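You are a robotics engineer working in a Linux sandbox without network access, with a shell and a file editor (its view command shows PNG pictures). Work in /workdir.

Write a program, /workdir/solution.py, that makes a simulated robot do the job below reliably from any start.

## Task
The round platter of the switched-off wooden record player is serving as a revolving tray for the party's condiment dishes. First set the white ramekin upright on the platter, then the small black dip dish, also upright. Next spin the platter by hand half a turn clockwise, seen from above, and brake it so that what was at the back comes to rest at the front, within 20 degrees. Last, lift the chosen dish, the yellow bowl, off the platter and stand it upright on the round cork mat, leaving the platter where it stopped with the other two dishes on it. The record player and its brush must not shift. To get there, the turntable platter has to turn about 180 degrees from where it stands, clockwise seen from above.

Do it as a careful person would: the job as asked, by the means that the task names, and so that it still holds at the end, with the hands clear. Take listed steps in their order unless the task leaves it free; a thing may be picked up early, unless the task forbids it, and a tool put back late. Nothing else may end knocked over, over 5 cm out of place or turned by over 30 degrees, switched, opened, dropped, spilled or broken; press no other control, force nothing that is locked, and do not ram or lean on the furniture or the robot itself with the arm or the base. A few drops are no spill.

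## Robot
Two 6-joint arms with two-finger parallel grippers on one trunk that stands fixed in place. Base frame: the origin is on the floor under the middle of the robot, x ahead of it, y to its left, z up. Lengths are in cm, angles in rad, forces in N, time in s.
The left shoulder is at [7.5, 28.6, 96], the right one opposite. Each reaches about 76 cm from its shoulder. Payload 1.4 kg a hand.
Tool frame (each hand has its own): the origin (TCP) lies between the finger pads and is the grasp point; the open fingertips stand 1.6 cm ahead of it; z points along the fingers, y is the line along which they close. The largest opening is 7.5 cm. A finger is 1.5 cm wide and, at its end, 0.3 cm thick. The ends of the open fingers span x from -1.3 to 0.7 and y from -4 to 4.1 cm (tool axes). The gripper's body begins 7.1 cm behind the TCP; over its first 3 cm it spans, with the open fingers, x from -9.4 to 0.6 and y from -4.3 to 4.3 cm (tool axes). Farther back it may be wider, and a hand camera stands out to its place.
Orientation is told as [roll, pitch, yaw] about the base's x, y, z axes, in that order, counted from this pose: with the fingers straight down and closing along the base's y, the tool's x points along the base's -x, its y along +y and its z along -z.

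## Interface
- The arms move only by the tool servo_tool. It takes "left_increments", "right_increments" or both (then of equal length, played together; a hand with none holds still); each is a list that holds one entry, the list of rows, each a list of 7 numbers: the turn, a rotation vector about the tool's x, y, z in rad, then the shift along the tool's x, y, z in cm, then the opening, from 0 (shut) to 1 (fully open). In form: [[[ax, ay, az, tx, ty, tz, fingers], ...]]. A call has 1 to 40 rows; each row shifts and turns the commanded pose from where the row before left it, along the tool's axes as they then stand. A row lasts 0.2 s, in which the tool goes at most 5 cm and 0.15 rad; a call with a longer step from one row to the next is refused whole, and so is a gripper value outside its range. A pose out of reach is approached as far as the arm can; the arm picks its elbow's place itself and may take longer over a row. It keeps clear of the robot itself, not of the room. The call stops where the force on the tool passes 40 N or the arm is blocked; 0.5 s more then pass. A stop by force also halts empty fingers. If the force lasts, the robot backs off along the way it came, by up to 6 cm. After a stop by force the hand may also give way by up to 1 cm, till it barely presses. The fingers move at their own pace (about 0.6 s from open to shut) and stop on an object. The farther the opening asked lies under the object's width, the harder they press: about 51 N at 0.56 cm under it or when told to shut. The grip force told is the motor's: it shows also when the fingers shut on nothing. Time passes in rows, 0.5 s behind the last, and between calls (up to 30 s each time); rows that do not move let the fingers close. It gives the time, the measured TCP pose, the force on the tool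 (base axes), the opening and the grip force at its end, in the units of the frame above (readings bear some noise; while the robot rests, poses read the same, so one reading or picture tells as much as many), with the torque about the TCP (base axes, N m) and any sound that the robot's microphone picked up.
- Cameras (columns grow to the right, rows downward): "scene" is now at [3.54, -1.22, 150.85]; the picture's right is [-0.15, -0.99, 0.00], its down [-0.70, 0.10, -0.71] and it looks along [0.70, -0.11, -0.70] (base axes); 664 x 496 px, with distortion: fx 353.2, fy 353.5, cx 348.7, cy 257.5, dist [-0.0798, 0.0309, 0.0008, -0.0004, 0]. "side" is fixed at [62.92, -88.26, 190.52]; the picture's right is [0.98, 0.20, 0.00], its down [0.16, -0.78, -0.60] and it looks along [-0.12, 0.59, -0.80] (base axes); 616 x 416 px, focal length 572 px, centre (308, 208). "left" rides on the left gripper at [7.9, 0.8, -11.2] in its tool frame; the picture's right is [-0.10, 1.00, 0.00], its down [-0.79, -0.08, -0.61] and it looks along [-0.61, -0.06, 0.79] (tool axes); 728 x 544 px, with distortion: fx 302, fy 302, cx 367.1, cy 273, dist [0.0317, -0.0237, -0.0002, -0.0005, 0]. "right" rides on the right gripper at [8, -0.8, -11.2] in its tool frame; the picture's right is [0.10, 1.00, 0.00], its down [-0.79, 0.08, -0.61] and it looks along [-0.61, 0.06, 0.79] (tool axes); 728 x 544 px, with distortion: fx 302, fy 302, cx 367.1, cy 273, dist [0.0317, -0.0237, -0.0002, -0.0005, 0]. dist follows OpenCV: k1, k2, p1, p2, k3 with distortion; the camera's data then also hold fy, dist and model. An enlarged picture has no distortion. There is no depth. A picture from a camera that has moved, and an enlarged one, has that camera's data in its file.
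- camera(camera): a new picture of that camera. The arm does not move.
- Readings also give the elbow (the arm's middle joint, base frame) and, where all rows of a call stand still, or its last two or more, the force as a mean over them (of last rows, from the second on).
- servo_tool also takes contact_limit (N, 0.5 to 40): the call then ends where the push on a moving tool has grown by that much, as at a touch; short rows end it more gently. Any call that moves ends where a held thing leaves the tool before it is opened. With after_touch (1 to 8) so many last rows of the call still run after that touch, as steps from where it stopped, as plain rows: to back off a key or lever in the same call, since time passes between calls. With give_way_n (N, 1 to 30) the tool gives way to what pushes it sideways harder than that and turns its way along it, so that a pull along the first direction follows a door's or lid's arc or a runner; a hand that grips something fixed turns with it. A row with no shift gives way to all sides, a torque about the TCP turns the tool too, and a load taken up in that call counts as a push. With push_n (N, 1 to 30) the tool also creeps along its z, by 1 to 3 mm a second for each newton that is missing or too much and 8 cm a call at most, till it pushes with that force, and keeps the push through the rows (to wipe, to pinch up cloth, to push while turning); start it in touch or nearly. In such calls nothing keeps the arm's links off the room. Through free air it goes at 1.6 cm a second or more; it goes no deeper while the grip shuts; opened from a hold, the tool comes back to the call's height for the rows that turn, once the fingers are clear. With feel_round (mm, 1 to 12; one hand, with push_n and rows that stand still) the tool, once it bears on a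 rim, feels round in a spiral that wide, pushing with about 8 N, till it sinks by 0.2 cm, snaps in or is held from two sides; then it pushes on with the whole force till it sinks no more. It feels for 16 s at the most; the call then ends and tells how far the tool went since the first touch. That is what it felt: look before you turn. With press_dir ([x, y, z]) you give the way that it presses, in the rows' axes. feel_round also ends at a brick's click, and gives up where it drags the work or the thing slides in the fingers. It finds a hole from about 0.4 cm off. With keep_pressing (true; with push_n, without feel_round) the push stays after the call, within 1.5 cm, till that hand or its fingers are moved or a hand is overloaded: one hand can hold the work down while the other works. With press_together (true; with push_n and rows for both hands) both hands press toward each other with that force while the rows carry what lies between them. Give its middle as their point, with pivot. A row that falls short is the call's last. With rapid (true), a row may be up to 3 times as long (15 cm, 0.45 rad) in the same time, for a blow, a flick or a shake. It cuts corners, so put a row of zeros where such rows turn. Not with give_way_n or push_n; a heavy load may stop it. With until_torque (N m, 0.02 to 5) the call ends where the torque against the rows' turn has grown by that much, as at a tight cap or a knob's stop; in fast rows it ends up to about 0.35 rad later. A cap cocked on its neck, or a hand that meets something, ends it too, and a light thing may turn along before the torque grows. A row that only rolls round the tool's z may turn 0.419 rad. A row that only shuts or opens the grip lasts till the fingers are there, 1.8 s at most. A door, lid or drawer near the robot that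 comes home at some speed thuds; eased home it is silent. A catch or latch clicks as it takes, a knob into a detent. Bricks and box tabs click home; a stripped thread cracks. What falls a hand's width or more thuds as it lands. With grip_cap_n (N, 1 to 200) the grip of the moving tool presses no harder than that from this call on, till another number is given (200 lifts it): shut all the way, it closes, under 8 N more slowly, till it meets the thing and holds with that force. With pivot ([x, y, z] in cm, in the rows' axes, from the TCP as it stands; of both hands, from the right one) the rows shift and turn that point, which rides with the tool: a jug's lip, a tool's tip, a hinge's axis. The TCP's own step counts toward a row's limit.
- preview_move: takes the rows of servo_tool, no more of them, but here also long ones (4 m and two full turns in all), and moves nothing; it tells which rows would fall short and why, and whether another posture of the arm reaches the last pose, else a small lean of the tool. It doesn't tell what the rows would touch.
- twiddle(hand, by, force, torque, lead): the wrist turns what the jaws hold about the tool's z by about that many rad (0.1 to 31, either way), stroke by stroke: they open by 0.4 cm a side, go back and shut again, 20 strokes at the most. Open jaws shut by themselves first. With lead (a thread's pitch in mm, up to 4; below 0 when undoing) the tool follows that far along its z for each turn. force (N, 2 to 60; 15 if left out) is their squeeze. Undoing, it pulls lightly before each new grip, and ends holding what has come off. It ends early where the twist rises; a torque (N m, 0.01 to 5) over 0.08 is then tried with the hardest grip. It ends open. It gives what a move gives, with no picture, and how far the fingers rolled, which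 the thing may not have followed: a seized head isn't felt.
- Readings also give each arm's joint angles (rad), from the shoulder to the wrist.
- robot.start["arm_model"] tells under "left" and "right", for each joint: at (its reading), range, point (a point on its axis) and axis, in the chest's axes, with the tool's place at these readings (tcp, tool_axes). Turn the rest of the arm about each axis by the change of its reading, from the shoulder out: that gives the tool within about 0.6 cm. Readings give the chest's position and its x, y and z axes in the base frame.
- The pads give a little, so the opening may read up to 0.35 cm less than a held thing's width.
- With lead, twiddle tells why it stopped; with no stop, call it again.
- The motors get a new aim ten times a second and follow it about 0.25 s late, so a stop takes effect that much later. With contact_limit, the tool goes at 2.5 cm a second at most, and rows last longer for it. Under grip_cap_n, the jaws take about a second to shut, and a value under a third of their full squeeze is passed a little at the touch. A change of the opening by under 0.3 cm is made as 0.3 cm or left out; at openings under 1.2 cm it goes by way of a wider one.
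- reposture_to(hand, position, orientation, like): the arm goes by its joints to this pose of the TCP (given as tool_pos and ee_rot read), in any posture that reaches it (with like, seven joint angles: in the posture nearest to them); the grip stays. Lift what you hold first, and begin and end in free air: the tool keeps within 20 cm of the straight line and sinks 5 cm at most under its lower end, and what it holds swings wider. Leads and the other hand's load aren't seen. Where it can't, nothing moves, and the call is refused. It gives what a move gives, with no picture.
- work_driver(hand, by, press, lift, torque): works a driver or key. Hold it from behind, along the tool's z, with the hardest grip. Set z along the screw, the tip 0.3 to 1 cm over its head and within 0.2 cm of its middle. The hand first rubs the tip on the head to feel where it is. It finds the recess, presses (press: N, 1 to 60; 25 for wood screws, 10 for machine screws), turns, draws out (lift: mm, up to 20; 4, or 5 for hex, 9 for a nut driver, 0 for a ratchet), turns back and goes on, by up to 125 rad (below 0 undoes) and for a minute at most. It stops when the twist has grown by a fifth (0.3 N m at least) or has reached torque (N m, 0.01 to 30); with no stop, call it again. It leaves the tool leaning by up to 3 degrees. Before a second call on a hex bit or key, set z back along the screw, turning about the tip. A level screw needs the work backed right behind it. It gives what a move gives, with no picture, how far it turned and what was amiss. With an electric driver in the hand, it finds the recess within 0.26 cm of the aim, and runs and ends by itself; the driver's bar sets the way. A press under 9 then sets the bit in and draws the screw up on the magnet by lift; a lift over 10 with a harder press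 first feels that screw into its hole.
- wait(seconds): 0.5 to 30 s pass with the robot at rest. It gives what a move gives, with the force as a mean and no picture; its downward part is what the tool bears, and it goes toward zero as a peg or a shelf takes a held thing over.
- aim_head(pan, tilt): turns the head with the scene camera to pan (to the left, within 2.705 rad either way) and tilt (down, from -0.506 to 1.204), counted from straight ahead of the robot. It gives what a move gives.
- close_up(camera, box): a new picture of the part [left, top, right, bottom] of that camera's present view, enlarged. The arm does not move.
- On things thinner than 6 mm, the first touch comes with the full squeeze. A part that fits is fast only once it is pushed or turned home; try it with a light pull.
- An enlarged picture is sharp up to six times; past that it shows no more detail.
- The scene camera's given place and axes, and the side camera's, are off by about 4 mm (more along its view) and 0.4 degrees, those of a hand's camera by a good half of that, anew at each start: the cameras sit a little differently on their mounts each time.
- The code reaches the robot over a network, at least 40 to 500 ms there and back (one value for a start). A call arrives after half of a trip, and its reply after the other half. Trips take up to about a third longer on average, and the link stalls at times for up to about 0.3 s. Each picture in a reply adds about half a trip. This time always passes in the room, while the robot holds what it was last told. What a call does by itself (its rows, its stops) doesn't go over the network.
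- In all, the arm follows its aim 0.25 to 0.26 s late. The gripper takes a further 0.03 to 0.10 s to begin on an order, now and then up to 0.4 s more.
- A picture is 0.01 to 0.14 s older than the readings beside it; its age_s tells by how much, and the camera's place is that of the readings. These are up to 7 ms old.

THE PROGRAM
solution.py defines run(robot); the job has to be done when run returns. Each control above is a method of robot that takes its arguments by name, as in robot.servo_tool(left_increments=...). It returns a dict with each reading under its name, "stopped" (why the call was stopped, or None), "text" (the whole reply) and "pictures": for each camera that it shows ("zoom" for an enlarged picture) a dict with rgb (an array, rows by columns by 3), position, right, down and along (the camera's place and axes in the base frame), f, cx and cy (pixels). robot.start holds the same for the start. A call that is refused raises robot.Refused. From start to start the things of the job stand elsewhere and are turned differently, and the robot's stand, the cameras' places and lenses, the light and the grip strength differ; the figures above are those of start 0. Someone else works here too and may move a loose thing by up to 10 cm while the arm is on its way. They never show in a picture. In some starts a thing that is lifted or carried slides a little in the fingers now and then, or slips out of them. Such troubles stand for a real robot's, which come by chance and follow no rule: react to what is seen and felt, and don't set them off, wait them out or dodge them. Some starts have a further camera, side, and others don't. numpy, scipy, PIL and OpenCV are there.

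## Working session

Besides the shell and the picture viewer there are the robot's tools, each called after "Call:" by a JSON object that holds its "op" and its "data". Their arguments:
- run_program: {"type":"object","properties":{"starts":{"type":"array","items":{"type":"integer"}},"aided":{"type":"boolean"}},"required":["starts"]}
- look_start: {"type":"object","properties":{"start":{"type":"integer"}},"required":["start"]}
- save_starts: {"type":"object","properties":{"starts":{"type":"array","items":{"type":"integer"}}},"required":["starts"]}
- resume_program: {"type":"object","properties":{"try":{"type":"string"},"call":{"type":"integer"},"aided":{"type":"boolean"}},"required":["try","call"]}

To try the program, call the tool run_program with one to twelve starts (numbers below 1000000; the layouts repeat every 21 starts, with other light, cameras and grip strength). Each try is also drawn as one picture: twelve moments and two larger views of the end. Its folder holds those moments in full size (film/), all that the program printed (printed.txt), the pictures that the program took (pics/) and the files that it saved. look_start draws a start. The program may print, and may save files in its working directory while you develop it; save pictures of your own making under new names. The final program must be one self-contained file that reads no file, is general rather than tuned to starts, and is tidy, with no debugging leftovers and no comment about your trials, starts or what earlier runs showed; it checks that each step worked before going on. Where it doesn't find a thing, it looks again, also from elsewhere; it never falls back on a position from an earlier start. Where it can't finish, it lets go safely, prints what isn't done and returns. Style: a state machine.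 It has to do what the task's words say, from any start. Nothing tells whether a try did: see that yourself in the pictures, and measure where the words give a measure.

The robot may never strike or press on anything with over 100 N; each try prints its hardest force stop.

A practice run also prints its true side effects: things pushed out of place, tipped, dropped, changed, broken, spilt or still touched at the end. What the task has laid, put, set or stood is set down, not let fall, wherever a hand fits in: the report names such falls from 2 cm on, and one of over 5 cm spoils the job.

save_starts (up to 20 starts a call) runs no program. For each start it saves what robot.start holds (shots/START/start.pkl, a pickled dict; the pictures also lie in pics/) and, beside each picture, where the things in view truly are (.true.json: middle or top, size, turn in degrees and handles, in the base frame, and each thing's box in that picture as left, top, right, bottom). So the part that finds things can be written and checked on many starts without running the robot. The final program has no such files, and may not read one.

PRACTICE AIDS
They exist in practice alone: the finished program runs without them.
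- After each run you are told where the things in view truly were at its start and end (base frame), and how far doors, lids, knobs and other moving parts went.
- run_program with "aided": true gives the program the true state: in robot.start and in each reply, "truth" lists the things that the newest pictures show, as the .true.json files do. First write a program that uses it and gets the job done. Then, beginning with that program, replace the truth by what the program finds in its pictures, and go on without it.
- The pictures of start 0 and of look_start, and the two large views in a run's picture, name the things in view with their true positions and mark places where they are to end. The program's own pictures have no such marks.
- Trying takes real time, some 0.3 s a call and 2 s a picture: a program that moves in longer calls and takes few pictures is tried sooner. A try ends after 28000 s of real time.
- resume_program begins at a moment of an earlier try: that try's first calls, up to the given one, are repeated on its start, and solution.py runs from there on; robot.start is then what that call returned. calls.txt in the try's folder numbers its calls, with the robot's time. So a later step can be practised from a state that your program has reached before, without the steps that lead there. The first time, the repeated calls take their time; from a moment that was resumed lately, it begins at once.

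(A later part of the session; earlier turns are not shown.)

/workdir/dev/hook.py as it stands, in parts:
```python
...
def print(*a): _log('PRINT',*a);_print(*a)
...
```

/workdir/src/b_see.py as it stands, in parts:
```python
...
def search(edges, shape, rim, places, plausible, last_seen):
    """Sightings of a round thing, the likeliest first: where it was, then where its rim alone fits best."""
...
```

```bash
cd /workdir; grep -v 'fit#' runs/020_start4/log.txt | cut -c1-190 | sed 's/  */ /g'
```

```text
 4.3 l rows 18 [ 24.95 45.93 99.1 ] Fz -2.6 open 7.5 0.0 err [-0.16 -0.18 0.09] 0.4
 7.5 r rows 12 [ 24.99 -46.15 98.91] Fz 0.4 open 7.5 0.0 err [-0.12 -0.04 -0.1 ] 0.4
 7.5 -> SURVEY
 7.5 SCENE [ 67.32 14.45 82.32] yaw -0.0 mat [ 75.92 -23.64 75.72] bowl [ 74.54 11.98 82.32] 0; ramekin [ 56.41 -16.9 74.52] 0; dish [ 58.1 -34.23 74.52] 0; angle 0.0
 7.5 -> CHOOSE
 7.5 LEG white ramekin right cost 0 side -1 slant 58 take 278 put 292 [ 58.31 15.08 82.32]
 7.5 -> APPROACH
 23.6 r rows 20 [ 55.98 -20.84 84.75] Fz 3.3 open 3.22 0.0 err [ 0.18 -0.15 0.35] 0.4
 23.6 CAL right True shift [-0.64 0.02 1.31] twist [ 0.22 -1.38 0. ]
 34.7 r rows 8 [ 57.79 -20.33 81.2 ] Fz 2.0 open 3.22 0.1 err [-0.11 0.08 -0.18] 0.3
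 34.7 CAL right True shift [-0.66 0.07 1.18] twist [ 0.29 -1.72 -0. ]
 34.7 -> GRASP
 38.6 r rows 11 [ 57.93 -20.15 77.12] Fz 2.5 open 3.22 0.1 err [ 0.06 0.01 0.04] 0.4
 40.0 r rows 2 [ 57.97 -20.13 77.16] Fz 2.1 open 1.3 56.0 
 40.0 -> LIFT
 41.6 r rows 4 [ 58.34 -20.1 77.58] Fz -4.4 open 1.3 55.7 bear 2.48 rose 0.42 load 1.94
 42.8 r rows 2 [ 59.12 -19.99 78.49] Fz -3.0 open 1.3 55.9 bear 2.64 rose 0.91 load 1.54
 44.7 r rows 6 [ 57.58 -20.24 79.56] Fz -5.6 open 1.3 56.3 err [-0.29 -0.08 -0.32] 0.7
 44.7 HOLD True bite 3.07
 44.7 -> CARRY
 52.1 r rows 29 [ 60.33 12.54 89.21] Fz -0.8 open 1.3 55.8 err [-0.04 -0. 0.57] 0.8
 52.1 HOLD True bite 2.95
 52.1 CAL right True shift [-0.14 -0.26 -0.1 ] twist [ 0.48 -0.35 0.15]
 52.1 -> SET_DOWN
 62.5 r rows 9 [ 60.47 12.41 84.51] Fz -0.1 open 1.27 56.3 err [-0. -0.26 -0.79] 0.6
 63.7 r rows 2 [ 60.33 12.4 84.39] Fz 0.0 open 1.27 56.5 bear 0.47 rose -0.12 load 0.58
 64.8 r rows 2 [ 60.47 12.54 84.31] Fz 1.5 open 1.27 55.9 bear -0.26 rose -0.08 load -0.19
 66.0 r rows 2 [ 60.43 12.54 84.28] Fz 1.0 open 1.27 55.9 bear -0.58 rose -0.03 load -0.56
 66.0 -> LET_GO
 67.2 r rows 2 [ 60.32 12.38 84.44] Fz -0.7 open 1.27 55.6 
 69.4 r rows 2 [ 60.35 12.33 84.4 ] Fz -0.2 open 2.79 0.1 
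 72.8 r rows 13 [ 60.19 12.08 91.52] Fz -1.4 open 2.79 0.0 err [-0.28 -0.13 0.59] 1.1
 72.8 -> WITHDRAW
 79.8 r rows 31 [ 25.13 -45.94 98.78] Fz 0.1 open 2.79 0.1 err [ 0.02 0.17 -0.23] 0.6
 79.8 -> SURVEY
 79.8 SCENE [ 67.32 14.45 82.32] yaw -0.0 mat [ 75.97 -23.61 75.72] bowl [ 74.46 11.65 82.32] 0; ramekin [ 57.61 15.2 82.32] 0; dish [ 58.05 -34.25 74.52] 0; angle -2.5
 79.8 -> CHOOSE
 79.8 LEG black dip dish right cost 0 side -1 slant 53 take 255 put 270 [ 63.31 7.5 82.32]
 79.8 -> APPROACH
 88.5 r rows 16 [ 54.74 -37.61 84.06] Fz 3.4 open 2.79 0.1 err [-0.13 0.07 -0.11] 0.3
 88.5 CAL right True shift [-1.3 -0.29 1.88] twist [ 0.56 -0.57 0.15]
 95.1 r rows 10 [ 56.82 -37.79 79.62] Fz 1.8 open 2.79 0.0 err [-0.06 0.1 -0.08] 0.3
 95.1 CAL right True shift [-1.19 -0.21 1.29] twist [ 0.43 -2.52 0.16]
 95.1 -> GRASP
 98.6 r rows 8 [ 57.21 -37.39 76.91] Fz 2.3 open 2.79 0.0 err [ 0.16 -0.1 0.14] 0.4
 100.0 r rows 2 [ 57.37 -37.35 77. ] Fz 2.0 open 0.78 55.6 
 100.0 -> LIFT
 101.5 r rows 4 [ 57.94 -37.37 77.65] Fz -4.4 open 0.78 56.6 bear 2.06 rose 0.65 load 1.18
 102.7 r rows 2 [ 58.35 -37.44 78.16] Fz -2.1 open 0.78 55.7 bear 1.92 rose 0.51 load 1.25
 104.7 r rows 6 [ 57.01 -37.38 79.6 ] Fz -2.8 open 0.78 55.7 err [-0.04 -0.09 0.03] 0.6
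 104.7 HOLD True bite 1.52
 104.7 -> CARRY
 113.3 r rows 34 [ 62.96 4.02 88.3 ] Fz -1.1 open 0.78 56.4 err [-0.02 -0.26 -0.2 ] 0.7
 113.3 HOLD True bite 1.44
 113.3 CAL right True shift [-0.65 -0.26 0.59] twist [-0.75 -0.52 0.48]
 113.3 -> SET_DOWN
 126.3 r rows 9 [ 62.82 4.43 85.52] Fz 0.5 open 0.78 56.2 err [-0.04 0.15 0.38] 0.6
 127.5 r rows 2 [ 62.5 4.28 84.72] Fz 1.3 open 0.78 56.3 bear -0.09 rose -0.80 load 0.72
 129.0 r rows 4 [ 62.84 4.25 84.54] Fz -0.4 open 0.74 55.9 err [-0.02 -0.03 -0.18] 0.4
 130.2 r rows 2 [ 62.87 4.23 84.44] Fz 0.7 open 0.74 55.7 bear -0.10 rose -0.10 load 0.00
 131.4 r rows 2 [ 62.87 4.2 84.4 ] Fz 1.8 open 0.74 56.3 bear -0.60 rose -0.04 load -0.56
 131.4 -> LET_GO
 132.7 r rows 2 [ 62.87 4.3 84.54] Fz -0.8 open 0.74 56.5 
 134.0 r rows 2 [ 62.97 4.24 84.55] Fz 0.4 open 2.36 0.0 
 137.0 r rows 11 [ 63.03 3.7 89.61] Fz -2.9 open 2.36 0.1 err [ 0.14 -0.14 -0.08] 0.3
 137.0 -> WITHDRAW
 143.9 r rows 30 [ 25.04 -45.83 99.12] Fz 1.1 open 2.36 0.1 err [-0.07 0.27 0.11] 0.4
 143.9 -> SURVEY
 143.9 SCENE [ 67.32 14.45 82.32] yaw -0.0 mat [ 76.01 -23.63 75.72] bowl [ 74.51 11.62 82.32] 0; ramekin [ 57.62 15.11 82.32] 0; dish [ 62.95 7.82 82.32] 0; angle -2.3
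 143.9 -> CHOOSE
 143.9 -> TOUCH_PLATTER
 143.9 STROKE left 11.5 [132. -32.94 40.11 -34.38]
 151.9 l rows 22 [ 59.52 23.68 91.77] Fz 1.6 open 0.0 37.7 err [ 0.32 0.3 0.34] 0.9
 151.9 CAL left True shift [-0.18 0.16 0.08] twist [ 0.86 0.94 -1.98]
 158.3 l rows 14 [ 59.01 23.28 84.26] Fz 2.0 open 0.0 37.3 err [-0.19 -0.1 -0.08] 0.8
 159.5 l rows 2 [ 58.83 23.28 83.97] Fz 2.0 open 0.0 37.2 bear -1.54 rose -0.29 load -1.04
 160.7 l rows 2 [ 58.83 23.27 83.93] Fz 5.1 open 0.0 37.8 bear -2.54 rose -0.04 load -2.48
 160.7 -> SPIN
 163.8 l rows 12 [ 64.56 26.67 83.98] Fz 3.1 open 0.0 37.1 err [-0.11 0.38 0.06] 0.7
 163.8 -> BRAKE
 165.2 l rows 3 [ 64.56 26.67 83.99] Fz 2.6 open 0.0 37.7 
 166.8 l rows 4 [ 65.09 26.32 84.44] Fz -1.1 open 0.0 37.3 bear 1.34 rose 0.45 load 0.69
 168.0 l rows 2 [ 65.54 26.41 85.17] Fz -1.2 open 0.0 37.6 bear 1.48 rose 0.73 load 0.47
 170.8 l rows 10 [ 65.32 26.38 91.09] Fz -3.4 open 0.0 37.6 err [-0.22 -0.03 -0.08] 0.4
 170.8 -> WITHDRAW
 176.1 l rows 22 [ 25.2 46.28 98.96] Fz 0.1 open 0.0 37.0 err [ 0.09 0.17 -0.05] 0.6
 176.1 -> SURVEY
 176.1 SCENE [ 67.32 14.45 82.32] yaw -0.0 mat [ 75.99 -23.63 75.72] bowl [ 71.79 8.18 82.32] 0; ramekin [ 59.45 20.27 82.32] 0; dish [ 59.69 11.22 82.32] 0; angle -35.4
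 176.1 -> CHOOSE
 176.1 -> TOUCH_PLATTER
 176.1 STROKE left 11.5 [246. -87.73 40.11 0. ]
 184.9 l rows 26 [ 62.32 4.31 91.63] Fz 2.0 open 0.0 37.9 err [ 0.2 0.12 0.19] 0.6
 184.9 CAL left True shift [-0.26 0.64 -0.13] twist [ 2.72 1.94 -1.58]
 189.6 l rows 13 [ 62.12 4.02 84.16] Fz 2.1 open 0.0 37.0 err [ 0. -0.17 -0.18] 0.3
 190.8 l rows 2 [ 62.23 3.99 84.14] Fz 2.5 open 0.0 37.1 bear -1.11 rose -0.02 load -1.09
 192.0 l rows 2 [ 62.3 3.99 84.09] Fz 2.6 open 0.0 37.0 bear -2.19 rose -0.05 load -2.13
 193.1 l rows 2 [ 62.21 4.05 84.04] Fz 4.7 open 0.0 37.4 bear -2.44 rose -0.05 load -2.38
 193.1 -> SPIN
 198.9 l rows 24 [ 55.71 18.7 83.9 ] Fz 2.3 open 0.0 37.2 err [-0.23 -0.03 -0.14] 0.7
 198.9 -> BRAKE
 200.2 l rows 3 [ 55.72 18.71 83.92] Fz 1.3 open 0.0 37.5 
 201.8 l rows 4 [ 56.41 18.73 84.93] Fz -2.3 open 0.0 37.4 bear 1.46 rose 1.01 load -0.09
 204.6 l rows 10 [ 56.3 18.71 90.8 ] Fz -3.0 open 0.0 37.1 err [-0.11 -0.02 -0.13] 0.2
 204.6 -> WITHDRAW
 209.4 l rows 20 [ 25.24 45.96 99.04] Fz 2.3 open 0.0 37.7 err [ 0.13 -0.15 0.03] 0.1
 209.4 -> SURVEY
 209.4 SCENE [ 67.32 14.45 82.32] yaw -0.0 mat [ 75.97 -23.6 75.72] bowl [ 61.56 8.86 82.32] 0; ramekin [ 71.69 23.3 82.32] 0; dish [ 62.88 21.31 82.32] 0; angle -115.8
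 209.4 -> CHOOSE
 209.4 -> TOUCH_PLATTER
 209.4 STROKE left 11.5 [168. -62.16 40.11 -34.38]
 217.6 l rows 23 [ 55.79 17.47 91.72] Fz -1.5 open 0.0 37.3 err [ 0.1 0.19 0.28] 0.8
 217.6 CAL left True shift [-0.47 0.14 0.26] twist [ 1.25 1.43 -1.21]
 223.7 l rows 14 [ 55.47 17.32 84.24] Fz 2.1 open 0.0 37.4 err [-0.22 0.05 -0.09] 0.6
 225.0 l rows 2 [ 55.44 17.27 84.14] Fz 3.2 open 0.0 37.1 bear -1.61 rose -0.10 load -1.43
 226.2 l rows 2 [ 55.44 17.27 84.13] Fz 4.7 open 0.0 37.0 bear -2.56 rose -0.01 load -2.54
 226.2 -> SPIN
 230.7 l rows 19 [ 63.68 26.33 84.13] Fz 1.9 open 0.0 37.5 err [ 0.08 0.23 0. ] 0.4
 230.7 -> BRAKE
 232.1 l rows 3 [ 63.68 26.34 84.15] Fz 3.5 open 0.0 37.1 
 233.6 l rows 4 [ 64.24 26.27 84.91] Fz -0.4 open 0.0 37.5 bear 1.35 rose 0.76 load 0.26
 234.8 l rows 2 [ 64.83 26.18 86. ] Fz -0.6 open 0.0 37.7 bear 1.05 rose 1.09 load -0.46
 237.6 l rows 10 [ 64.48 26.15 91.42] Fz -2.1 open 0.0 37.3 err [-0.35 -0.03 -0.58] 1.1
 237.6 -> WITHDRAW
 242.8 l rows 22 [ 25.18 45.97 98.98] Fz -0.6 open 0.0 37.2 err [ 0.07 -0.13 -0.03] 0.7
 242.8 -> SURVEY
 242.8 SCENE [ 67.32 14.45 82.32] yaw -0.0 mat [ 75.99 -23.64 75.72] bowl [ 59.64 16.81 82.32] 0; ramekin [ 77. 14.62 82.32] 0; dish [ 71.36 21.58 82.32] 0; angle -178.0
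 242.8 -> CHOOSE
 242.8 LEG yellow bowl right cost 0 side -1 slant 53 take 270 put 240 [ 75.99 -23.64 75.72]
 242.8 -> APPROACH
 253.5 r rows 30 [ 57.7 10.08 92.77] Fz 2.2 open 2.94 0.1 err [-0.23 0. -0.03] 0.4
 253.5 CAL right True shift [-1.04 -0.03 1.16] twist [ 0.53 -0.72 0.47]
 265.4 r rows 8 [ 59.78 10.28 88.8 ] Fz 1.3 open 2.94 0.1 err [-0.15 -0.19 -0.31] 0.6
 265.4 CAL right True shift [-1.19 0.14 1.02] twist [ 0.48 -0.43 0.47]
 265.4 -> GRASP
 269.4 r rows 10 [ 60.06 12.28 86.03] Fz 1.4 open 2.94 0.1 err [ 0.14 -0.03 0.14] 0.4
 270.7 r rows 2 [ 60.12 12.39 86.19] Fz 1.6 open 0.65 55.3 
 270.7 -> LIFT
 272.3 r rows 4 [ 60.45 12.57 86.86] Fz -2.9 open 0.65 56.5 bear 2.58 rose 0.67 load 2.01
 273.5 r rows 2 [ 60.74 12.84 87.85] Fz -3.4 open 0.65 56.5 bear 2.47 rose 0.99 load 1.65
 275.2 r rows 4 [ 59.91 12.27 88.38] Fz -3.4 open 0.65 56.2 err [-0.01 -0.04 -0.31] 0.7
 275.2 HOLD True bite 2.08
 275.2 -> CARRY
 283.4 r rows 32 [ 73.67 -28.05 82.5 ] Fz 0.8 open 0.65 56.1 err [-0.31 -0.16 -0.56] 0.7
 283.4 HOLD True bite 1.81
 283.4 CAL right True shift [-1.48 0.16 1.32] twist [ 0.14 -1.64 -0.84]
 283.4 -> SET_DOWN
 291.3 r rows 10 [ 73.8 -27.77 79.96] Fz 0.8 open 0.65 55.9 err [ 0.19 0.06 0.13] 0.2
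 292.7 r rows 2 [ 73.67 -27.76 79.44] Fz 1.8 open 0.65 55.9 bear 1.04 rose -0.52 load 1.48
 293.9 r rows 2 [ 73.65 -27.65 79.36] Fz 3.7 open 0.65 56.3 bear 0.71 rose -0.08 load 0.78
 295.0 r rows 2 [ 73.66 -27.77 79.41] Fz 0.3 open 0.65 56.0 bear 0.01 rose 0.05 load -0.03
 296.2 r rows 2 [ 73.61 -27.76 79.33] Fz 2.5 open 0.65 56.6 bear -0.57 rose -0.08 load -0.50
 296.2 -> LET_GO
 297.4 r rows 2 [ 73.64 -27.66 79.35] Fz 1.5 open 0.65 55.7 
 298.8 r rows 2 [ 73.64 -27.65 79.38] Fz -1.0 open 2.64 0.0 
 301.9 r rows 12 [ 72.91 -28.88 84.52] Fz -3.1 open 2.64 0.0 err [-0. 0.04 -0.34] 1.0
 301.9 -> WITHDRAW
 307.5 r rows 23 [ 25.16 -46.15 99.06] Fz -0.3 open 2.64 0.1 err [ 0.05 -0.04 0.05] 0.3
 307.5 -> SURVEY
 307.5 SCENE [ 67.32 14.45 82.32] yaw -0.0 mat [ 76.13 -23.54 75.72] bowl [ 75.9 -23.57 75.72] 0; ramekin [ 77.01 14.66 82.32] 0; dish [ 71.17 21.68 82.32] 0; angle -177.1
 307.5 -> CHOOSE
 307.5 -> REPORT
 307.5 PRINT Done; the platter has turned 177 degrees.
 307.5 -> DONE
```

```bash
cd /workdir && cat > dev/brief.py <<'E'
import sys,glob,re
for pat in sys.argv[1:]:
  for d in sorted(glob.glob('/workdir/runs/%s*'%pat),key=lambda d:int(d.split('start')[-1])):
    try: L=open(d+'/log.txt').read().split('\n')
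    except Exception: continue
    o=[]
    for l in L:
        w=l.split()
        if len(w)<2: continue
        if w[1]=='LEG':
            m=re.search(r'(\w+) (left|right) cost 0 side (\S+) slant (\d+)',l);o.append('\n   %s:%s%s%s'%(m[1],m[2][0].upper(),'+' if m[3]=='1' else '-',m[4]))
        if w[1]=='STROKE': o.append('S%s(%s)'%(w[2][0].upper(),l.split('[')[1].split()[1].split('.')[0]))
        if w[1]=='HOLD': o.append('h'+w[-1][:3]+('' if w[2]=='True' else '!'))
        if w[1]=='CAL' and w[3]=='False': o.append('CALFAIL')
        if w[1]=='SCENE': o.append('<%.0f>'%float(w[-1]))
        if w[1]=='PRINT': o.append('"%s %s"'%(w[0],' '.join(w[2:])[:75]))
    print(d.split('/')[-1],' '.join(o).replace('\n  ',''))
E
python3 dev/brief.py 020
```

```text
020_start4 <0>  ramekin:R-58 h3.0 h2.9 <-2>  dish:R-53 h1.5 h1.4 <-2> SL(-32) <-35> SL(-87) <-116> SL(-62) <-178>  bowl:R-53 h2.0 h1.8 <-177> "307.5 Done; the platter has turned 177 degrees."
020_start9 <0>  ramekin:L-40 h3.0 h3.2 <-1>  dish:R-53 h1.5 h1.5 <-1> SL(-177) <-182>  bowl:R-53 h2.0 h2.0 <-181> "223.7 Done; the platter has turned 181 degrees."
```

Call:
{"op": "run_program", "data": {"starts": [0,1,2,3,5,6,7,8,10]}}

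```text
start 0: the program ran to its end; ended at 331 s after 143 calls; force stops 0; side effects: none; picture: runs/021_start0/film.png
truly, at the start (base frame, cm): ramekin middle [52.6, -17.9, 76.1], turned 166.0 degrees; turntable mat top [63.0, 14.5, 81.8], turned 90.0 degrees; dip dish middle [49.1, -35.0, 75.2], turned 144.0 degrees; turntable platter middle [63.0, 14.5, 81.0], turned to -0.0 degrees (shut 0.0, open 360.0); olive bowl middle [70.5, 12.0, 84.0], turned 90.0 degrees; cork record rest middle [71.5, -25.8, 74.6], turned -78.0 degrees; record brush middle [60.7, 38.3, 76.1], turned 15.0 degrees; record player middle [63.0, 10.0, 78.4], turned -90.0 degrees; record speed dial middle [50.5, -6.5, 80.9], turned to 0.0 degrees (shut 0.0, open 120.0); cue lever middle [67.3, -9.5, 83.9], turned to 59.9 degrees (shut 0.0, open 60.0); tone arm middle [69.3, -5.5, 84.5], turned to 0.0 degrees (shut 0.0, open 28.0)
truly, at the end (base frame, cm): ramekin middle [71.7, 15.2, 83.9], turned 12.0 degrees; turntable mat top [63.0, 14.5, 81.8], turned -88.0 degrees; dip dish middle [66.2, 22.2, 83.0], turned -27.0 degrees; turntable platter middle [63.0, 14.5, 81.0], turned to 177.6 degrees (shut 0.0, open 360.0); olive bowl middle [71.2, -25.9, 77.4], turned -126.0 degrees; cork record rest middle [71.5, -25.8, 74.6], turned -78.0 degrees; record brush middle [60.7, 38.3, 76.1], turned 15.0 degrees; record player middle [63.0, 10.0, 78.4], turned -90.0 degrees
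truly, parts that move: turntable platter turns from 0 (shut) to 360 (open) degrees: -0 at the start, -0 to 177.6 on the way, 177.6 at the end; record speed dial turns from 0 (shut) to 120 (open) degrees: 0 at the start, 0 to 0 on the way, 0 at the end; cue lever turns from 0 (shut) to 60 (open) degrees: 59.9 at the start, 59.4 to 59.9 on the way, 59.4 at the end; tone arm turns from 0 (shut) to 28 (open) degrees: 0 at the start, 0 to 0 on the way, 0 at the end; arm lift slides from 0 (shut) to 8 (open) mm: 8 at the start, 7.9 to 8 on the way, 7.9 at the end; sideboard top drawer slides from 0 (shut) to 288 (open) mm: 0 at the start, 0 to 0 on the way, 0 at the end; sideboard third drawer slides from 0 (shut) to 288 (open) mm: 0 at the start, 0 to 0 on the way, 0 at the end; diffuser key slides from 0 (shut) to 3 (open) mm: -0 at the start, -0 to -0 on the way, -0 at the end
CARRY: stopped in row 7 (right hand): the held thing left the tool; the commanded pose is now the measured one
Done; the platter has turned 177 degrees.

start 1: the program ran to its end; ended at 279 s after 135 calls; force stops 0; side effects: none; picture: runs/021_start1/film.png
truly, at the start (base frame, cm): ramekin middle [52.0, -7.0, 76.1], turned 90.0 degrees; turntable mat top [63.0, 24.5, 81.8], turned 90.0 degrees; dip dish middle [50.3, -22.1, 75.2], turned 146.0 degrees; turntable platter middle [63.0, 24.5, 81.0], turned to -0.0 degrees (shut 0.0, open 360.0); olive bowl middle [70.5, 22.0, 84.0], turned 90.0 degrees; cork record rest middle [69.8, -16.3, 74.6], turned -106.0 degrees; record brush middle [58.5, 49.0, 76.1], turned -175.0 degrees; record player middle [63.0, 20.0, 78.4], turned -90.0 degrees; record speed dial middle [50.5, 3.5, 80.9], turned to 0.0 degrees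 (shut 0.0, open 120.0); cue lever middle [67.3, 0.5, 83.9], turned to 59.9 degrees (shut 0.0, open 60.0); tone arm middle [69.3, 4.5, 84.5], turned to 0.0 degrees (shut 0.0, open 28.0); diffuser key middle [62.3, -57.0, 76.4], slid to -0.0 (shut 0.0, open 0.3)
truly, at the end (base frame, cm): ramekin middle [66.6, 17.6, 83.9], turned -58.0 degrees; turntable mat top [63.0, 24.5, 81.8], turned -93.0 degrees; dip dish middle [70.3, 29.1, 83.0], turned 4.0 degrees; turntable platter middle [63.0, 24.5, 81.0], turned to 182.6 degrees (shut 0.0, open 360.0); olive bowl middle [69.7, -16.5, 77.4], turned -145.0 degrees; cork record rest middle [69.8, -16.3, 74.6], turned -106.0 degrees; record brush middle [58.5, 49.0, 76.1], turned -175.0 degrees; record player middle [63.0, 20.0, 78.4], turned -90.0 degrees; diffuser key middle [62.3, -57.0, 76.4], slid to -0.0 (shut 0.0, open 0.3)
truly, parts that move: turntable platter turns from 0 (shut) to 360 (open) degrees: -0 at the start, -0.1 to 182.6 on the way, 182.6 at the end; record speed dial turns from 0 (shut) to 120 (open) degrees: 0 at the start, 0 to 0 on the way, 0 at the end; cue lever turns from 0 (shut) to 60 (open) degrees: 59.9 at the start, 59.5 to 59.9 on the way, 59.5 at the end; tone arm turns from 0 (shut) to 28 (open) degrees: 0 at the start, 0 to 0 on the way, 0 at the end; diffuser key slides from 0 (shut) to 3 (open) mm: -0 at the start, -0 to -0 on the way, -0 at the end; arm lift slides from 0 (shut) to 8 (open) mm: 8 at the start, 7.9 to 8 on the way, 7.9 at the end; sideboard top drawer slides from 0 (shut) to 288 (open) mm: 0 at the start, 0 to 0 on the way, 0 at the end; sideboard third drawer slides from 0 (shut) to 288 (open) mm: 0 at the start, 0 to 0 on the way, 0 at the end
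Done; the platter has turned 182 degrees.

start 2: the program ran to its end; ended at 244 s after 119 calls; force stops 0; side effects: none; picture: runs/021_start2/film.png
truly, at the start (base frame, cm): ramekin middle [52.0, -12.0, 76.1], turned 90.0 degrees; turntable mat top [63.0, 19.5, 81.8], turned 90.0 degrees; dip dish middle [52.2, -22.1, 75.2], turned 7.0 degrees; turntable platter middle [63.0, 19.5, 81.0], turned to -0.0 degrees (shut 0.0, open 360.0); olive bowl middle [70.5, 17.0, 84.0], turned 90.0 degrees; cork record rest middle [71.6, -24.3, 74.6], turned -113.0 degrees; record brush middle [61.9, 41.2, 76.1], turned -160.0 degrees; record player middle [63.0, 15.0, 78.4], turned -90.0 degrees; record speed dial middle [50.5, -1.5, 80.9], turned to 0.0 degrees (shut 0.0, open 120.0)
truly, at the end (base frame, cm): ramekin middle [69.0, 14.6, 83.9], turned -52.0 degrees; turntable mat top [63.0, 19.5, 81.8], turned -85.0 degrees; dip dish middle [69.5, 25.7, 83.0], turned 167.0 degrees; turntable platter middle [63.0, 19.5, 81.0], turned to 175.2 degrees (shut 0.0, open 360.0); olive bowl middle [71.5, -24.6, 77.4], turned -122.0 degrees; cork record rest middle [71.6, -24.3, 74.6], turned -113.0 degrees; record brush middle [61.9, 41.2, 76.1], turned -160.0 degrees; record player middle [63.0, 15.0, 78.4], turned -90.0 degrees
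truly, parts that move: turntable platter turns from 0 (shut) to 360 (open) degrees: -0 at the start, -0 to 176 on the way, 175.2 at the end; record speed dial turns from 0 (shut) to 120 (open) degrees: 0 at the start, 0 to 0 on the way, 0 at the end; cue lever turns from 0 (shut) to 60 (open) degrees: 59.9 at the start, 59.6 to 59.9 on the way, 59.6 at the end; tone arm turns from 0 (shut) to 28 (open) degrees: 0 at the start, 0 to 0 on the way, 0 at the end; arm lift slides from 0 (shut) to 8 (open) mm: 8 at the start, 7.9 to 8 on the way, 7.9 at the end; sideboard top drawer slides from 0 (shut) to 288 (open) mm: 0 at the start, 0 to 0 on the way, 0 at the end; sideboard third drawer slides from 0 (shut) to 288 (open) mm: 0 at the start, 0 to 0 on the way, 0 at the end; record cupboard door turns from 0 (shut) to 100 (open) degrees: 0 at the start, 0 to 0 on the way, 0 at the end
CARRY: stopped in row 7 (right hand): the held thing left the tool; the commanded pose is now the measured one
Done; the platter has turned 175 degrees.

start 3: the program ran to its end; ended at 284 s after 133 calls; force stops 0; side effects: none; picture: runs/021_start3/film.png
truly, at the start (base frame, cm): ramekin middle [52.0, -12.0, 76.1], turned 90.0 degrees; turntable mat top [63.0, 19.5, 81.8], turned 90.0 degrees; dip dish middle [50.7, -21.5, 75.2], turned 101.0 degrees; turntable platter middle [63.0, 19.5, 81.0], turned to -0.0 degrees (shut 0.0, open 360.0); olive bowl middle [70.5, 17.0, 84.0], turned 90.0 degrees; cork record rest middle [69.7, -23.8, 74.6], turned -17.0 degrees; record brush middle [62.2, 44.8, 76.1], turned -170.0 degrees; record player middle [63.0, 15.0, 78.4], turned -90.0 degrees; record speed dial middle [50.5, -1.5, 80.9], turned to 0.0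 degrees (shut 0.0, open 120.0); cue lever middle [67.3, -4.5, 83.9], turned to 59.9 degrees (shut 0.0, open 60.0); tone arm middle [69.3, -0.5, 84.5], turned to 0.0 degrees (shut 0.0, open 28.0)
truly, at the end (base frame, cm): ramekin middle [63.8, 11.9, 83.9], turned -41.0 degrees; turntable mat top [63.0, 19.5, 81.8], turned -89.0 degrees; dip dish middle [69.7, 24.4, 83.0], turned -45.0 degrees; turntable platter middle [63.0, 19.5, 81.0], turned to 179.3 degrees (shut 0.0, open 360.0); olive bowl middle [69.2, -23.6, 77.4], turned -119.0 degrees; cork record rest middle [69.7, -23.8, 74.6], turned -17.0 degrees; record brush middle [62.2, 44.8, 76.1], turned -170.0 degrees; record player middle [63.0, 15.0, 78.4], turned -90.0 degrees
truly, parts that move: turntable platter turns from 0 (shut) to 360 (open) degrees: -0 at the start, -3.4 to 179.8 on the way, 179.3 at the end; record speed dial turns from 0 (shut) to 120 (open) degrees: 0 at the start, 0 to 0 on the way, 0 at the end; cue lever turns from 0 (shut) to 60 (open) degrees: 59.9 at the start, 59.4 to 59.9 on the way, 59.4 at the end; tone arm turns from 0 (shut) to 28 (open) degrees: 0 at the start, 0 to 0 on the way, 0 at the end; arm lift slides from 0 (shut) to 8 (open) mm: 8 at the start, 7.9 to 8 on the way, 7.9 at the end; sideboard top drawer slides from 0 (shut) to 288 (open) mm: 0 at the start, 0 to 0 on the way, 0 at the end; sideboard third drawer slides from 0 (shut) to 288 (open) mm: 0 at the start, 0 to 0 on the way, 0 at the end; diffuser key slides from 0 (shut) to 3 (open) mm: -0 at the start, -0 to -0 on the way, -0 at the end
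LIFT: stopped in row 6 (left hand): the held thing left the tool; the commanded pose is now the measured one
Done; the platter has turned 178 degrees.

start 5: the program ran to its end; ended at 357 s after 155 calls; force stops 0; side effects: none; picture: runs/021_start5/film.png
truly, at the start (base frame, cm): ramekin middle [52.0, -7.0, 76.1], turned 90.0 degrees; turntable mat top [63.0, 24.5, 81.8], turned 90.0 degrees; dip dish middle [50.8, -17.9, 75.2], turned 150.0 degrees; turntable platter middle [63.0, 24.5, 81.0], turned to -0.0 degrees (shut 0.0, open 360.0); olive bowl middle [70.5, 22.0, 84.0], turned 90.0 degrees; cork record rest middle [72.0, -17.9, 74.6], turned -123.0 degrees; record brush middle [61.1, 48.8, 76.1], turned -144.0 degrees; record player middle [63.0, 20.0, 78.4], turned -90.0 degrees; record speed dial middle [50.5, 3.5, 80.9], turned to 0.0 degrees (shut 0.0, open 120.0); diffuser key middle [62.3, -57.0, 76.4], slid to -0.0 (shut 0.0, open 0.3); cue lever middle [67.3, 0.5, 83.9], turned to 59.9 degrees (shut 0.0, open 60.0); tone arm middle [69.3, 4.5, 84.5], turned to 0.0 degrees (shut 0.0, open 28.0)
truly, at the end (base frame, cm): ramekin middle [65.2, 17.1, 83.9], turned -53.0 degrees; turntable mat top [63.0, 24.5, 81.8], turned -93.0 degrees; dip dish middle [71.1, 25.9, 83.0], turned 25.0 degrees; turntable platter middle [63.0, 24.5, 81.0], turned to 183.1 degrees (shut 0.0, open 360.0); olive bowl middle [71.8, -18.1, 77.4], turned -154.0 degrees; cork record rest middle [72.0, -17.9, 74.6], turned -123.0 degrees; record brush middle [61.1, 48.8, 76.1], turned -144.0 degrees; record player middle [63.0, 20.0, 78.4], turned -90.0 degrees; diffuser key middle [62.3, -57.0, 76.4], slid to -0.0 (shut 0.0, open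 0.3)
truly, parts that move: turntable platter turns from 0 (shut) to 360 (open) degrees: -0 at the start, -0.2 to 183.1 on the way, 183.1 at the end; record speed dial turns from 0 (shut) to 120 (open) degrees: 0 at the start, 0 to 0 on the way, 0 at the end; diffuser key slides from 0 (shut) to 3 (open) mm: -0 at the start, -0 to -0 on the way, -0 at the end; cue lever turns from 0 (shut) to 60 (open) degrees: 59.9 at the start, 59.5 to 59.9 on the way, 59.5 at the end; tone arm turns from 0 (shut) to 28 (open) degrees: 0 at the start, 0 to 0 on the way, 0 at the end; arm lift slides from 0 (shut) to 8 (open) mm: 8 at the start, 7.9 to 8 on the way, 7.9 at the end; sideboard top drawer slides from 0 (shut) to 288 (open) mm: 0 at the start, 0 to 0 on the way, 0 at the end; sideboard third drawer slides from 0 (shut) to 288 (open) mm: 0 at the start, 0 to 0 on the way, 0 at the end
APPROACH: the yellow bowl is not under the fingers
Done; the platter has turned 183 degrees.

start 6: the program ran to its end; ended at 240 s after 113 calls; force stops 0; side effects: none; picture: runs/021_start6/film.png
truly, at the start (base frame, cm): ramekin middle [55.4, -17.6, 76.1], turned 76.0 degrees; turntable mat top [68.0, 14.5, 81.8], turned 90.0 degrees; dip dish middle [55.2, -34.5, 75.2], turned 150.0 degrees; turntable platter middle [68.0, 14.5, 81.0], turned to -0.0 degrees (shut 0.0, open 360.0); olive bowl middle [75.5, 12.0, 84.0], turned 90.0 degrees; cork record rest middle [75.8, -27.2, 74.6], turned -19.0 degrees; record brush middle [56.7, 37.4, 76.1], turned -176.0 degrees; record player middle [68.0, 10.0, 78.4], turned -90.0 degrees; record speed dial middle [55.5, -6.5, 80.9], turned to 0.0 degrees (shut 0.0, open 120.0)
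truly, at the end (base frame, cm): ramekin middle [74.9, 9.5, 83.9], turned -75.0 degrees; turntable mat top [68.0, 14.5, 81.8], turned -88.0 degrees; dip dish middle [74.9, 20.2, 83.0], turned 6.0 degrees; turntable platter middle [68.0, 14.5, 81.0], turned to 178.5 degrees (shut 0.0, open 360.0); olive bowl middle [76.0, -27.4, 77.4], turned -125.0 degrees; cork record rest middle [75.8, -27.2, 74.6], turned -19.0 degrees; record brush middle [56.7, 37.4, 76.1], turned -176.0 degrees; record player middle [68.0, 10.0, 78.4], turned -90.0 degrees
truly, parts that move: turntable platter turns from 0 (shut) to 360 (open) degrees: -0 at the start, -0 to 178.5 on the way, 178.5 at the end; record speed dial turns from 0 (shut) to 120 (open) degrees: 0 at the start, 0 to 0 on the way, 0 at the end; cue lever turns from 0 (shut) to 60 (open) degrees: 59.9 at the start, 59.5 to 59.9 on the way, 59.5 at the end; tone arm turns from 0 (shut) to 28 (open) degrees: 0 at the start, 0 to 0 on the way, 0 at the end; arm lift slides from 0 (shut) to 8 (open) mm: 8 at the start, 7.9 to 8 on the way, 7.9 at the end; sideboard top drawer slides from 0 (shut) to 288 (open) mm: 0 at the start, 0 to 0 on the way, 0 at the end; sideboard third drawer slides from 0 (shut) to 288 (open) mm: 0 at the start, 0 to 0 on the way, 0 at the end; record cupboard door turns from 0 (shut) to 100 (open) degrees: 0 at the start, 0 to 0 on the way, 0 at the end
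Done; the platter has turned 178 degrees.

start 7: the program ran to its end; ended at 212 s after 100 calls; force stops 0; side effects: none; picture: runs/021_start7/film.png
truly, at the start (base frame, cm): ramekin middle [52.0, -12.0, 76.1], turned 90.0 degrees; turntable mat top [63.0, 19.5, 81.8], turned 90.0 degrees; dip dish middle [50.6, -23.6, 75.2], turned -99.0 degrees; turntable platter middle [63.0, 19.5, 81.0], turned to -0.0 degrees (shut 0.0, open 360.0); olive bowl middle [70.5, 17.0, 84.0], turned 90.0 degrees; cork record rest middle [70.0, -18.0, 74.6], turned 90.0 degrees; record brush middle [50.4, 43.4, 76.1], turned -29.0 degrees; record player middle [63.0, 15.0, 78.4], turned -90.0 degrees; record speed dial middle [50.5, -1.5, 80.9], turned to 0.0 degrees (shut 0.0, open 120.0); cue lever middle [67.3, -4.5, 83.9], turned to 59.9 degrees (shut 0.0, open 60.0); tone arm middle [69.3, -0.5, 84.5], turned to 0.0 degrees (shut 0.0, open 28.0)
truly, at the end (base frame, cm): ramekin middle [68.5, 14.2, 83.9], turned -64.0 degrees; turntable mat top [63.0, 19.5, 81.8], turned -86.0 degrees; dip dish middle [69.7, 25.8, 83.0], turned 94.0 degrees; turntable platter middle [63.0, 19.5, 81.0], turned to 176.1 degrees (shut 0.0, open 360.0); olive bowl middle [70.3, -17.8, 77.4], turned -122.0 degrees; cork record rest middle [70.0, -18.0, 74.6], turned 90.0 degrees; record brush middle [50.4, 43.4, 76.1], turned -29.0 degrees; record player middle [63.0, 15.0, 78.4], turned -90.0 degrees
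truly, parts that move: turntable platter turns from 0 (shut) to 360 (open) degrees: -0 at the start, -0 to 176.3 on the way, 176.1 at the end; record speed dial turns from 0 (shut) to 120 (open) degrees: 0 at the start, 0 to 0 on the way, 0 at the end; cue lever turns from 0 (shut) to 60 (open) degrees: 59.9 at the start, 59.6 to 59.9 on the way, 59.6 at the end; tone arm turns from 0 (shut) to 28 (open) degrees: 0 at the start, 0 to 0 on the way, 0 at the end; arm lift slides from 0 (shut) to 8 (open) mm: 8 at the start, 7.9 to 8 on the way, 7.9 at the end; sideboard top drawer slides from 0 (shut) to 288 (open) mm: 0 at the start, 0 to 0 on the way, 0 at the end; sideboard third drawer slides from 0 (shut) to 288 (open) mm: 0 at the start, 0 to 0 on the way, 0 at the end; diffuser key slides from 0 (shut) to 3 (open) mm: -0 at the start, -0 to -0 on the way, -0 at the end
Done; the platter has turned 176 degrees.

start 8: the program ran to its end; ended at 696 s after 215 calls; force stops 0; side effects: none; picture: runs/021_start8/film.png
truly, at the start (base frame, cm): ramekin middle [49.6, -27.3, 76.1], turned -148.0 degrees; turntable mat top [63.0, 14.5, 81.8], turned 90.0 degrees; dip dish middle [56.7, -40.5, 75.2], turned -79.0 degrees; turntable platter middle [63.0, 14.5, 81.0], turned to -0.0 degrees (shut 0.0, open 360.0); olive bowl middle [70.5, 12.0, 84.0], turned 90.0 degrees; cork record rest middle [70.0, -23.0, 74.6], turned 90.0 degrees; record brush middle [58.1, 38.7, 76.1], turned -37.0 degrees; record player middle [63.0, 10.0, 78.4], turned -90.0 degrees; record speed dial middle [50.5, -6.5, 80.9], turned to 0.0 degrees (shut 0.0, open 120.0)
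truly, at the end (base frame, cm): ramekin middle [49.6, -27.3, 76.1], turned -148.0 degrees; turntable mat top [63.0, 14.5, 81.8], turned 90.0 degrees; dip dish middle [56.7, -40.5, 75.2], turned -79.0 degrees; turntable platter middle [63.0, 14.5, 81.0], turned to -0.0 degrees (shut 0.0, open 360.0); olive bowl middle [70.5, 12.0, 84.0], turned 90.0 degrees; cork record rest middle [70.0, -23.0, 74.6], turned 90.0 degrees; record brush middle [58.1, 38.7, 76.1], turned -37.0 degrees; record player middle [63.0, 10.0, 78.4], turned -90.0 degrees
truly, parts that move: turntable platter turns from 0 (shut) to 360 (open) degrees: -0 at the start, -0 to -0 on the way, -0 at the end; record speed dial turns from 0 (shut) to 120 (open) degrees: 0 at the start, 0 to 0 on the way, 0 at the end; sideboard top drawer slides from 0 (shut) to 288 (open) mm: 0 at the start, 0 to 0 on the way, 0 at the end; cue lever turns from 0 (shut) to 60 (open) degrees: 59.9 at the start, 59.9 to 59.9 on the way, 59.9 at the end; tone arm turns from 0 (shut) to 28 (open) degrees: 0 at the start, 0 to 0 on the way, 0 at the end; arm lift slides from 0 (shut) to 8 (open) mm: 8 at the start, 8 to 8 on the way, 8 at the end; sideboard third drawer slides from 0 (shut) to 288 (open) mm: 0 at the start, 0 to 0 on the way, 0 at the end; diffuser key slides from 0 (shut) to 3 (open) mm: -0 at the start, -0 to -0 on the way, -0 at the end
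Something was moved on the way to the white ramekin.
Something was moved on the way to the white ramekin.
Something was moved on the way to the white ramekin.
Something was moved on the way to the white ramekin.
Something was moved on the way to the white ramekin.
Something was moved on the way to the white ramekin.
Something was moved on the way to the white ramekin.
Something was moved on the way to the white ramekin.
Something was moved on the way to the white ramekin.
Something was moved on the way to the white ramekin.
Something was moved on the way to the white ramekin.
Something was moved on the way to the white ramekin.
Something was moved on the way to the white ramekin.
Something was moved on the way to the white ramekin.
Something was moved on the way to the white ramekin.
Something was moved on the way to the white ramekin.
Something was moved on the way to the white ramekin.
Something was moved on the way to the white ramekin.
Something was moved on the way to the white ramekin.
Something was moved on the way to the white ramekin.
Something was moved on the way to the white ramekin.
Something was moved on the way to the white ramekin.
Something was moved on the way to the white ramekin.
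Something was moved on the way to the white ramekin.
Something was moved on the way to the white ramekin.
Something was moved on the way to the white ramekin.
Something was moved on the way to the white ramekin.
Something was moved on the way to the white ramekin.
Something was moved on the way to the white ramekin.
Something was moved on the way to the white ramekin.
Not done: the ramekin does not stand on the platter; the dip dish does not stand on the platter; the platter has turned -0 of 180 degrees; the yellow bowl does not stand on the cork mat.

start 10: the program ran to its end; ended at 224 s after 100 calls; force stops 0; side effects: none; picture: runs/021_start10/film.png
truly, at the start (base frame, cm): ramekin middle [52.0, -12.0, 76.1], turned 90.0 degrees; turntable mat top [63.0, 19.5, 81.8], turned 90.0 degrees; dip dish middle [52.2, -25.2, 75.2], turned -46.0 degrees; turntable platter middle [63.0, 19.5, 81.0], turned to -0.0 degrees (shut 0.0, open 360.0); olive bowl middle [70.5, 17.0, 84.0], turned 90.0 degrees; cork record rest middle [70.6, -28.0, 74.6], turned 100.0 degrees; record brush middle [63.9, 43.3, 76.1], turned 179.0 degrees; record player middle [63.0, 15.0, 78.4], turned -90.0 degrees; record speed dial middle [50.5, -1.5, 80.9], turned to 0.0 degrees (shut 0.0, open 120.0); cue lever middle [67.3, -4.5, 83.9], turned to 59.9 degrees (shut 0.0, open 60.0); tone arm middle [69.3, -0.5, 84.5], turned to 0.0 degrees (shut 0.0, open 28.0)
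truly, at the end (base frame, cm): ramekin middle [67.4, 13.0, 83.9], turned -71.0 degrees; turntable mat top [63.0, 19.5, 81.8], turned -91.0 degrees; dip dish middle [69.5, 24.3, 83.0], turned 146.0 degrees; turntable platter middle [63.0, 19.5, 81.0], turned to 181.4 degrees (shut 0.0, open 360.0); olive bowl middle [70.2, -27.6, 77.4], turned -127.0 degrees; cork record rest middle [70.6, -28.0, 74.6], turned 100.0 degrees; record brush middle [63.9, 43.3, 76.1], turned 179.0 degrees; record player middle [63.0, 15.0, 78.4], turned -90.0 degrees
truly, parts that move: turntable platter turns from 0 (shut) to 360 (open) degrees: -0 at the start, -0 to 181.7 on the way, 181.4 at the end; record speed dial turns from 0 (shut) to 120 (open) degrees: 0 at the start, 0 to 0 on the way, 0 at the end; cue lever turns from 0 (shut) to 60 (open) degrees: 59.9 at the start, 59.5 to 59.9 on the way, 59.5 at the end; tone arm turns from 0 (shut) to 28 (open) degrees: 0 at the start, 0 to 0 on the way, 0 at the end; arm lift slides from 0 (shut) to 8 (open) mm: 8 at the start, 7.9 to 8 on the way, 7.9 at the end; sideboard top drawer slides from 0 (shut) to 288 (open) mm: 0 at the start, 0 to 0 on the way, 0 at the end; sideboard third drawer slides from 0 (shut) to 288 (open) mm: 0 at the start, 0 to 0 on the way, 0 at the end; diffuser key slides from 0 (shut) to 3 (open) mm: -0 at the start, -0 to -0 on the way, -0 at the end
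Done; the platter has turned 181 degrees.
```

```bash
cd /workdir && python3 dev/brief.py 021
```

```text
021_start0 <0>  ramekin:R-58 h2.7 "46.2 CARRY: stopped in row 7 (right hand): the held thing left the tool; the com" <-0>  ramekin:R-47 h2.8 h2.9 <-1>  dish:R-47 h1.6 h1.3 <-0> SL(-33) <-35> SL(-88) <-120> SL(-58) <-177>  bowl:R-40 h2.3 h2.1 <-177> "329.7 Done; the platter has turned 177 degrees."
021_start1 <0>  ramekin:L-40 h3.1 h3.2 <-1>  dish:L+58 h1.5 h1.5 <-1> SL(-121) <-116> SL(-61) <-181>  bowl:L+32 h2.5 h1.9 <-182>  bowl:R-32 h2.1 h2.1 <-182> "278.6 Done; the platter has turned 182 degrees."
021_start2 <0>  ramekin:L-40 h2.8 h3.0 <-1>  dish:R-53 h1.3 "90.8 CARRY: stopped in row 7 (right hand): the held thing left the tool; the com" <-1>  dish:R-53 h1.7 h1.7 <-2> SL(-176) <-175>  bowl:R-53 h2.4 h2.2 <-175> "243.6 Done; the platter has turned 175 degrees."
021_start3 <0>  ramekin:L-40 h3.0 h2.9 <-1>  dish:L+53 "95.6 LIFT: stopped in row 6 (left hand): the held thing left the tool; the comma" <-1>  dish:R-53 h1.5 h1.4 <-1> SL(-176) <-164> SL(-14) <-178>  bowl:R-53 h2.1 h2.0 <-178> "283.4 Done; the platter has turned 178 degrees."
021_start5 <0>  ramekin:L-32 h3.0 h3.1 <-1>  dish:L+47 h1.7 h1.8 <-1> SL(-121) <-122> SL(-56) <-180>  bowl:L+32 h2.1 h1.9 <-183>  bowl:R-32 CALFAIL "289.3 APPROACH: the yellow bowl is not under the fingers" <-182>  bowl:R-32 h1.7 h2.0 <-183> "355.9 Done; the platter has turned 183 degrees."
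021_start6 <0>  ramekin:L-58 h2.8 h2.8 <-0>  dish:R-53 h1.5 h1.6 <-1> SL(-55) <-56> SL(-122) <-175>  bowl:R-53 h2.0 h1.8 <-178> "239.7 Done; the platter has turned 178 degrees."
021_start7 <0>  ramekin:L-47 h2.7 h2.8 <-1>  dish:R-53 h1.4 h1.4 <-1> SL(-176) <-176>  bowl:R-53 h1.7 h1.7 <-176> "211.2 Done; the platter has turned 176 degrees."
021_start8 <0>  ramekin:R-58 "31.9 Something was moved on the way to the white ramekin." <-0>  ramekin:R-58 "56.4 Something was moved on the way to the white ramekin." <-0>  ramekin:R-58 "76.5 Something was moved on the way to the white ramekin." <-0>  ramekin:R-58 "98.2 Something was moved on the way to the white ramekin." <-0>  ramekin:R-58 "135.4 Something was moved on the way to the white ramekin." <-0>  ramekin:R-58 "174.3 Something was moved on the way to the white ramekin." <0>  ramekin:R-58 "199.4 Something was moved on the way to the white ramekin." <-0>  ramekin:R-58 "221.9 Something was moved on the way to the white ramekin." <-0>  ramekin:R-58 "244.9 Something was moved on the way to the white ramekin." <0>  ramekin:R-58 "269.0 Something was moved on the way to the white ramekin." <-0>  ramekin:R-58 "292.2 Something was moved on the way to the white ramekin." <-0>  ramekin:R-58 "315.7 Something was moved on the way to the white ramekin." <-0>  ramekin:R-58 "336.6 Something was moved on the way to the white ramekin." <-0>  ramekin:R-58 "358.8 Something was moved on the way to the white ramekin." <-0>  ramekin:R-58 "380.2 Something was moved on the way to the white ramekin." <-0>  ramekin:R-58 "401.4 Something was moved on the way to the white ramekin." <0>  ramekin:R-58 "425.7 Something was moved on the way to the white ramekin." <0>  ramekin:R-58 "449.5 Something was moved on the way to the white ramekin." <0>  ramekin:R-58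 "468.6 Something was moved on the way to the white ramekin." <0>  ramekin:R-58 "489.5 Something was moved on the way to the white ramekin." <0>  ramekin:R-58 "510.5 Something was moved on the way to the white ramekin." <-0>  ramekin:R-58 "531.3 Something was moved on the way to the white ramekin." <-0>  ramekin:R-58 "550.9 Something was moved on the way to the white ramekin." <-0>  ramekin:R-58 "570.2 Something was moved on the way to the white ramekin." <-0>  ramekin:R-58 "589.6 Something was moved on the way to the white ramekin." <0>  ramekin:R-58 "608.6 Something was moved on the way to the white ramekin." <0>  ramekin:R-58 "626.8 Something was moved on the way to the white ramekin." <0>  ramekin:R-58 "646.1 Something was moved on the way to the white ramekin." <0>  ramekin:R-58 "664.9 Something was moved on the way to the white ramekin." <-0>  ramekin:R-58 "683.7 Something was moved on the way to the white ramekin." <0> "694.1 Not done: the ramekin does not stand on the platter; the dip dish does not "
021_start10 <0>  ramekin:L-47 h3.0 h3.1 <-0>  dish:R-53 h1.8 h1.5 <-1> SL(-177) <-181>  bowl:R-53 h1.9 h1.8 <-181> "223.1 Done; the platter has turned 181 degrees."
```

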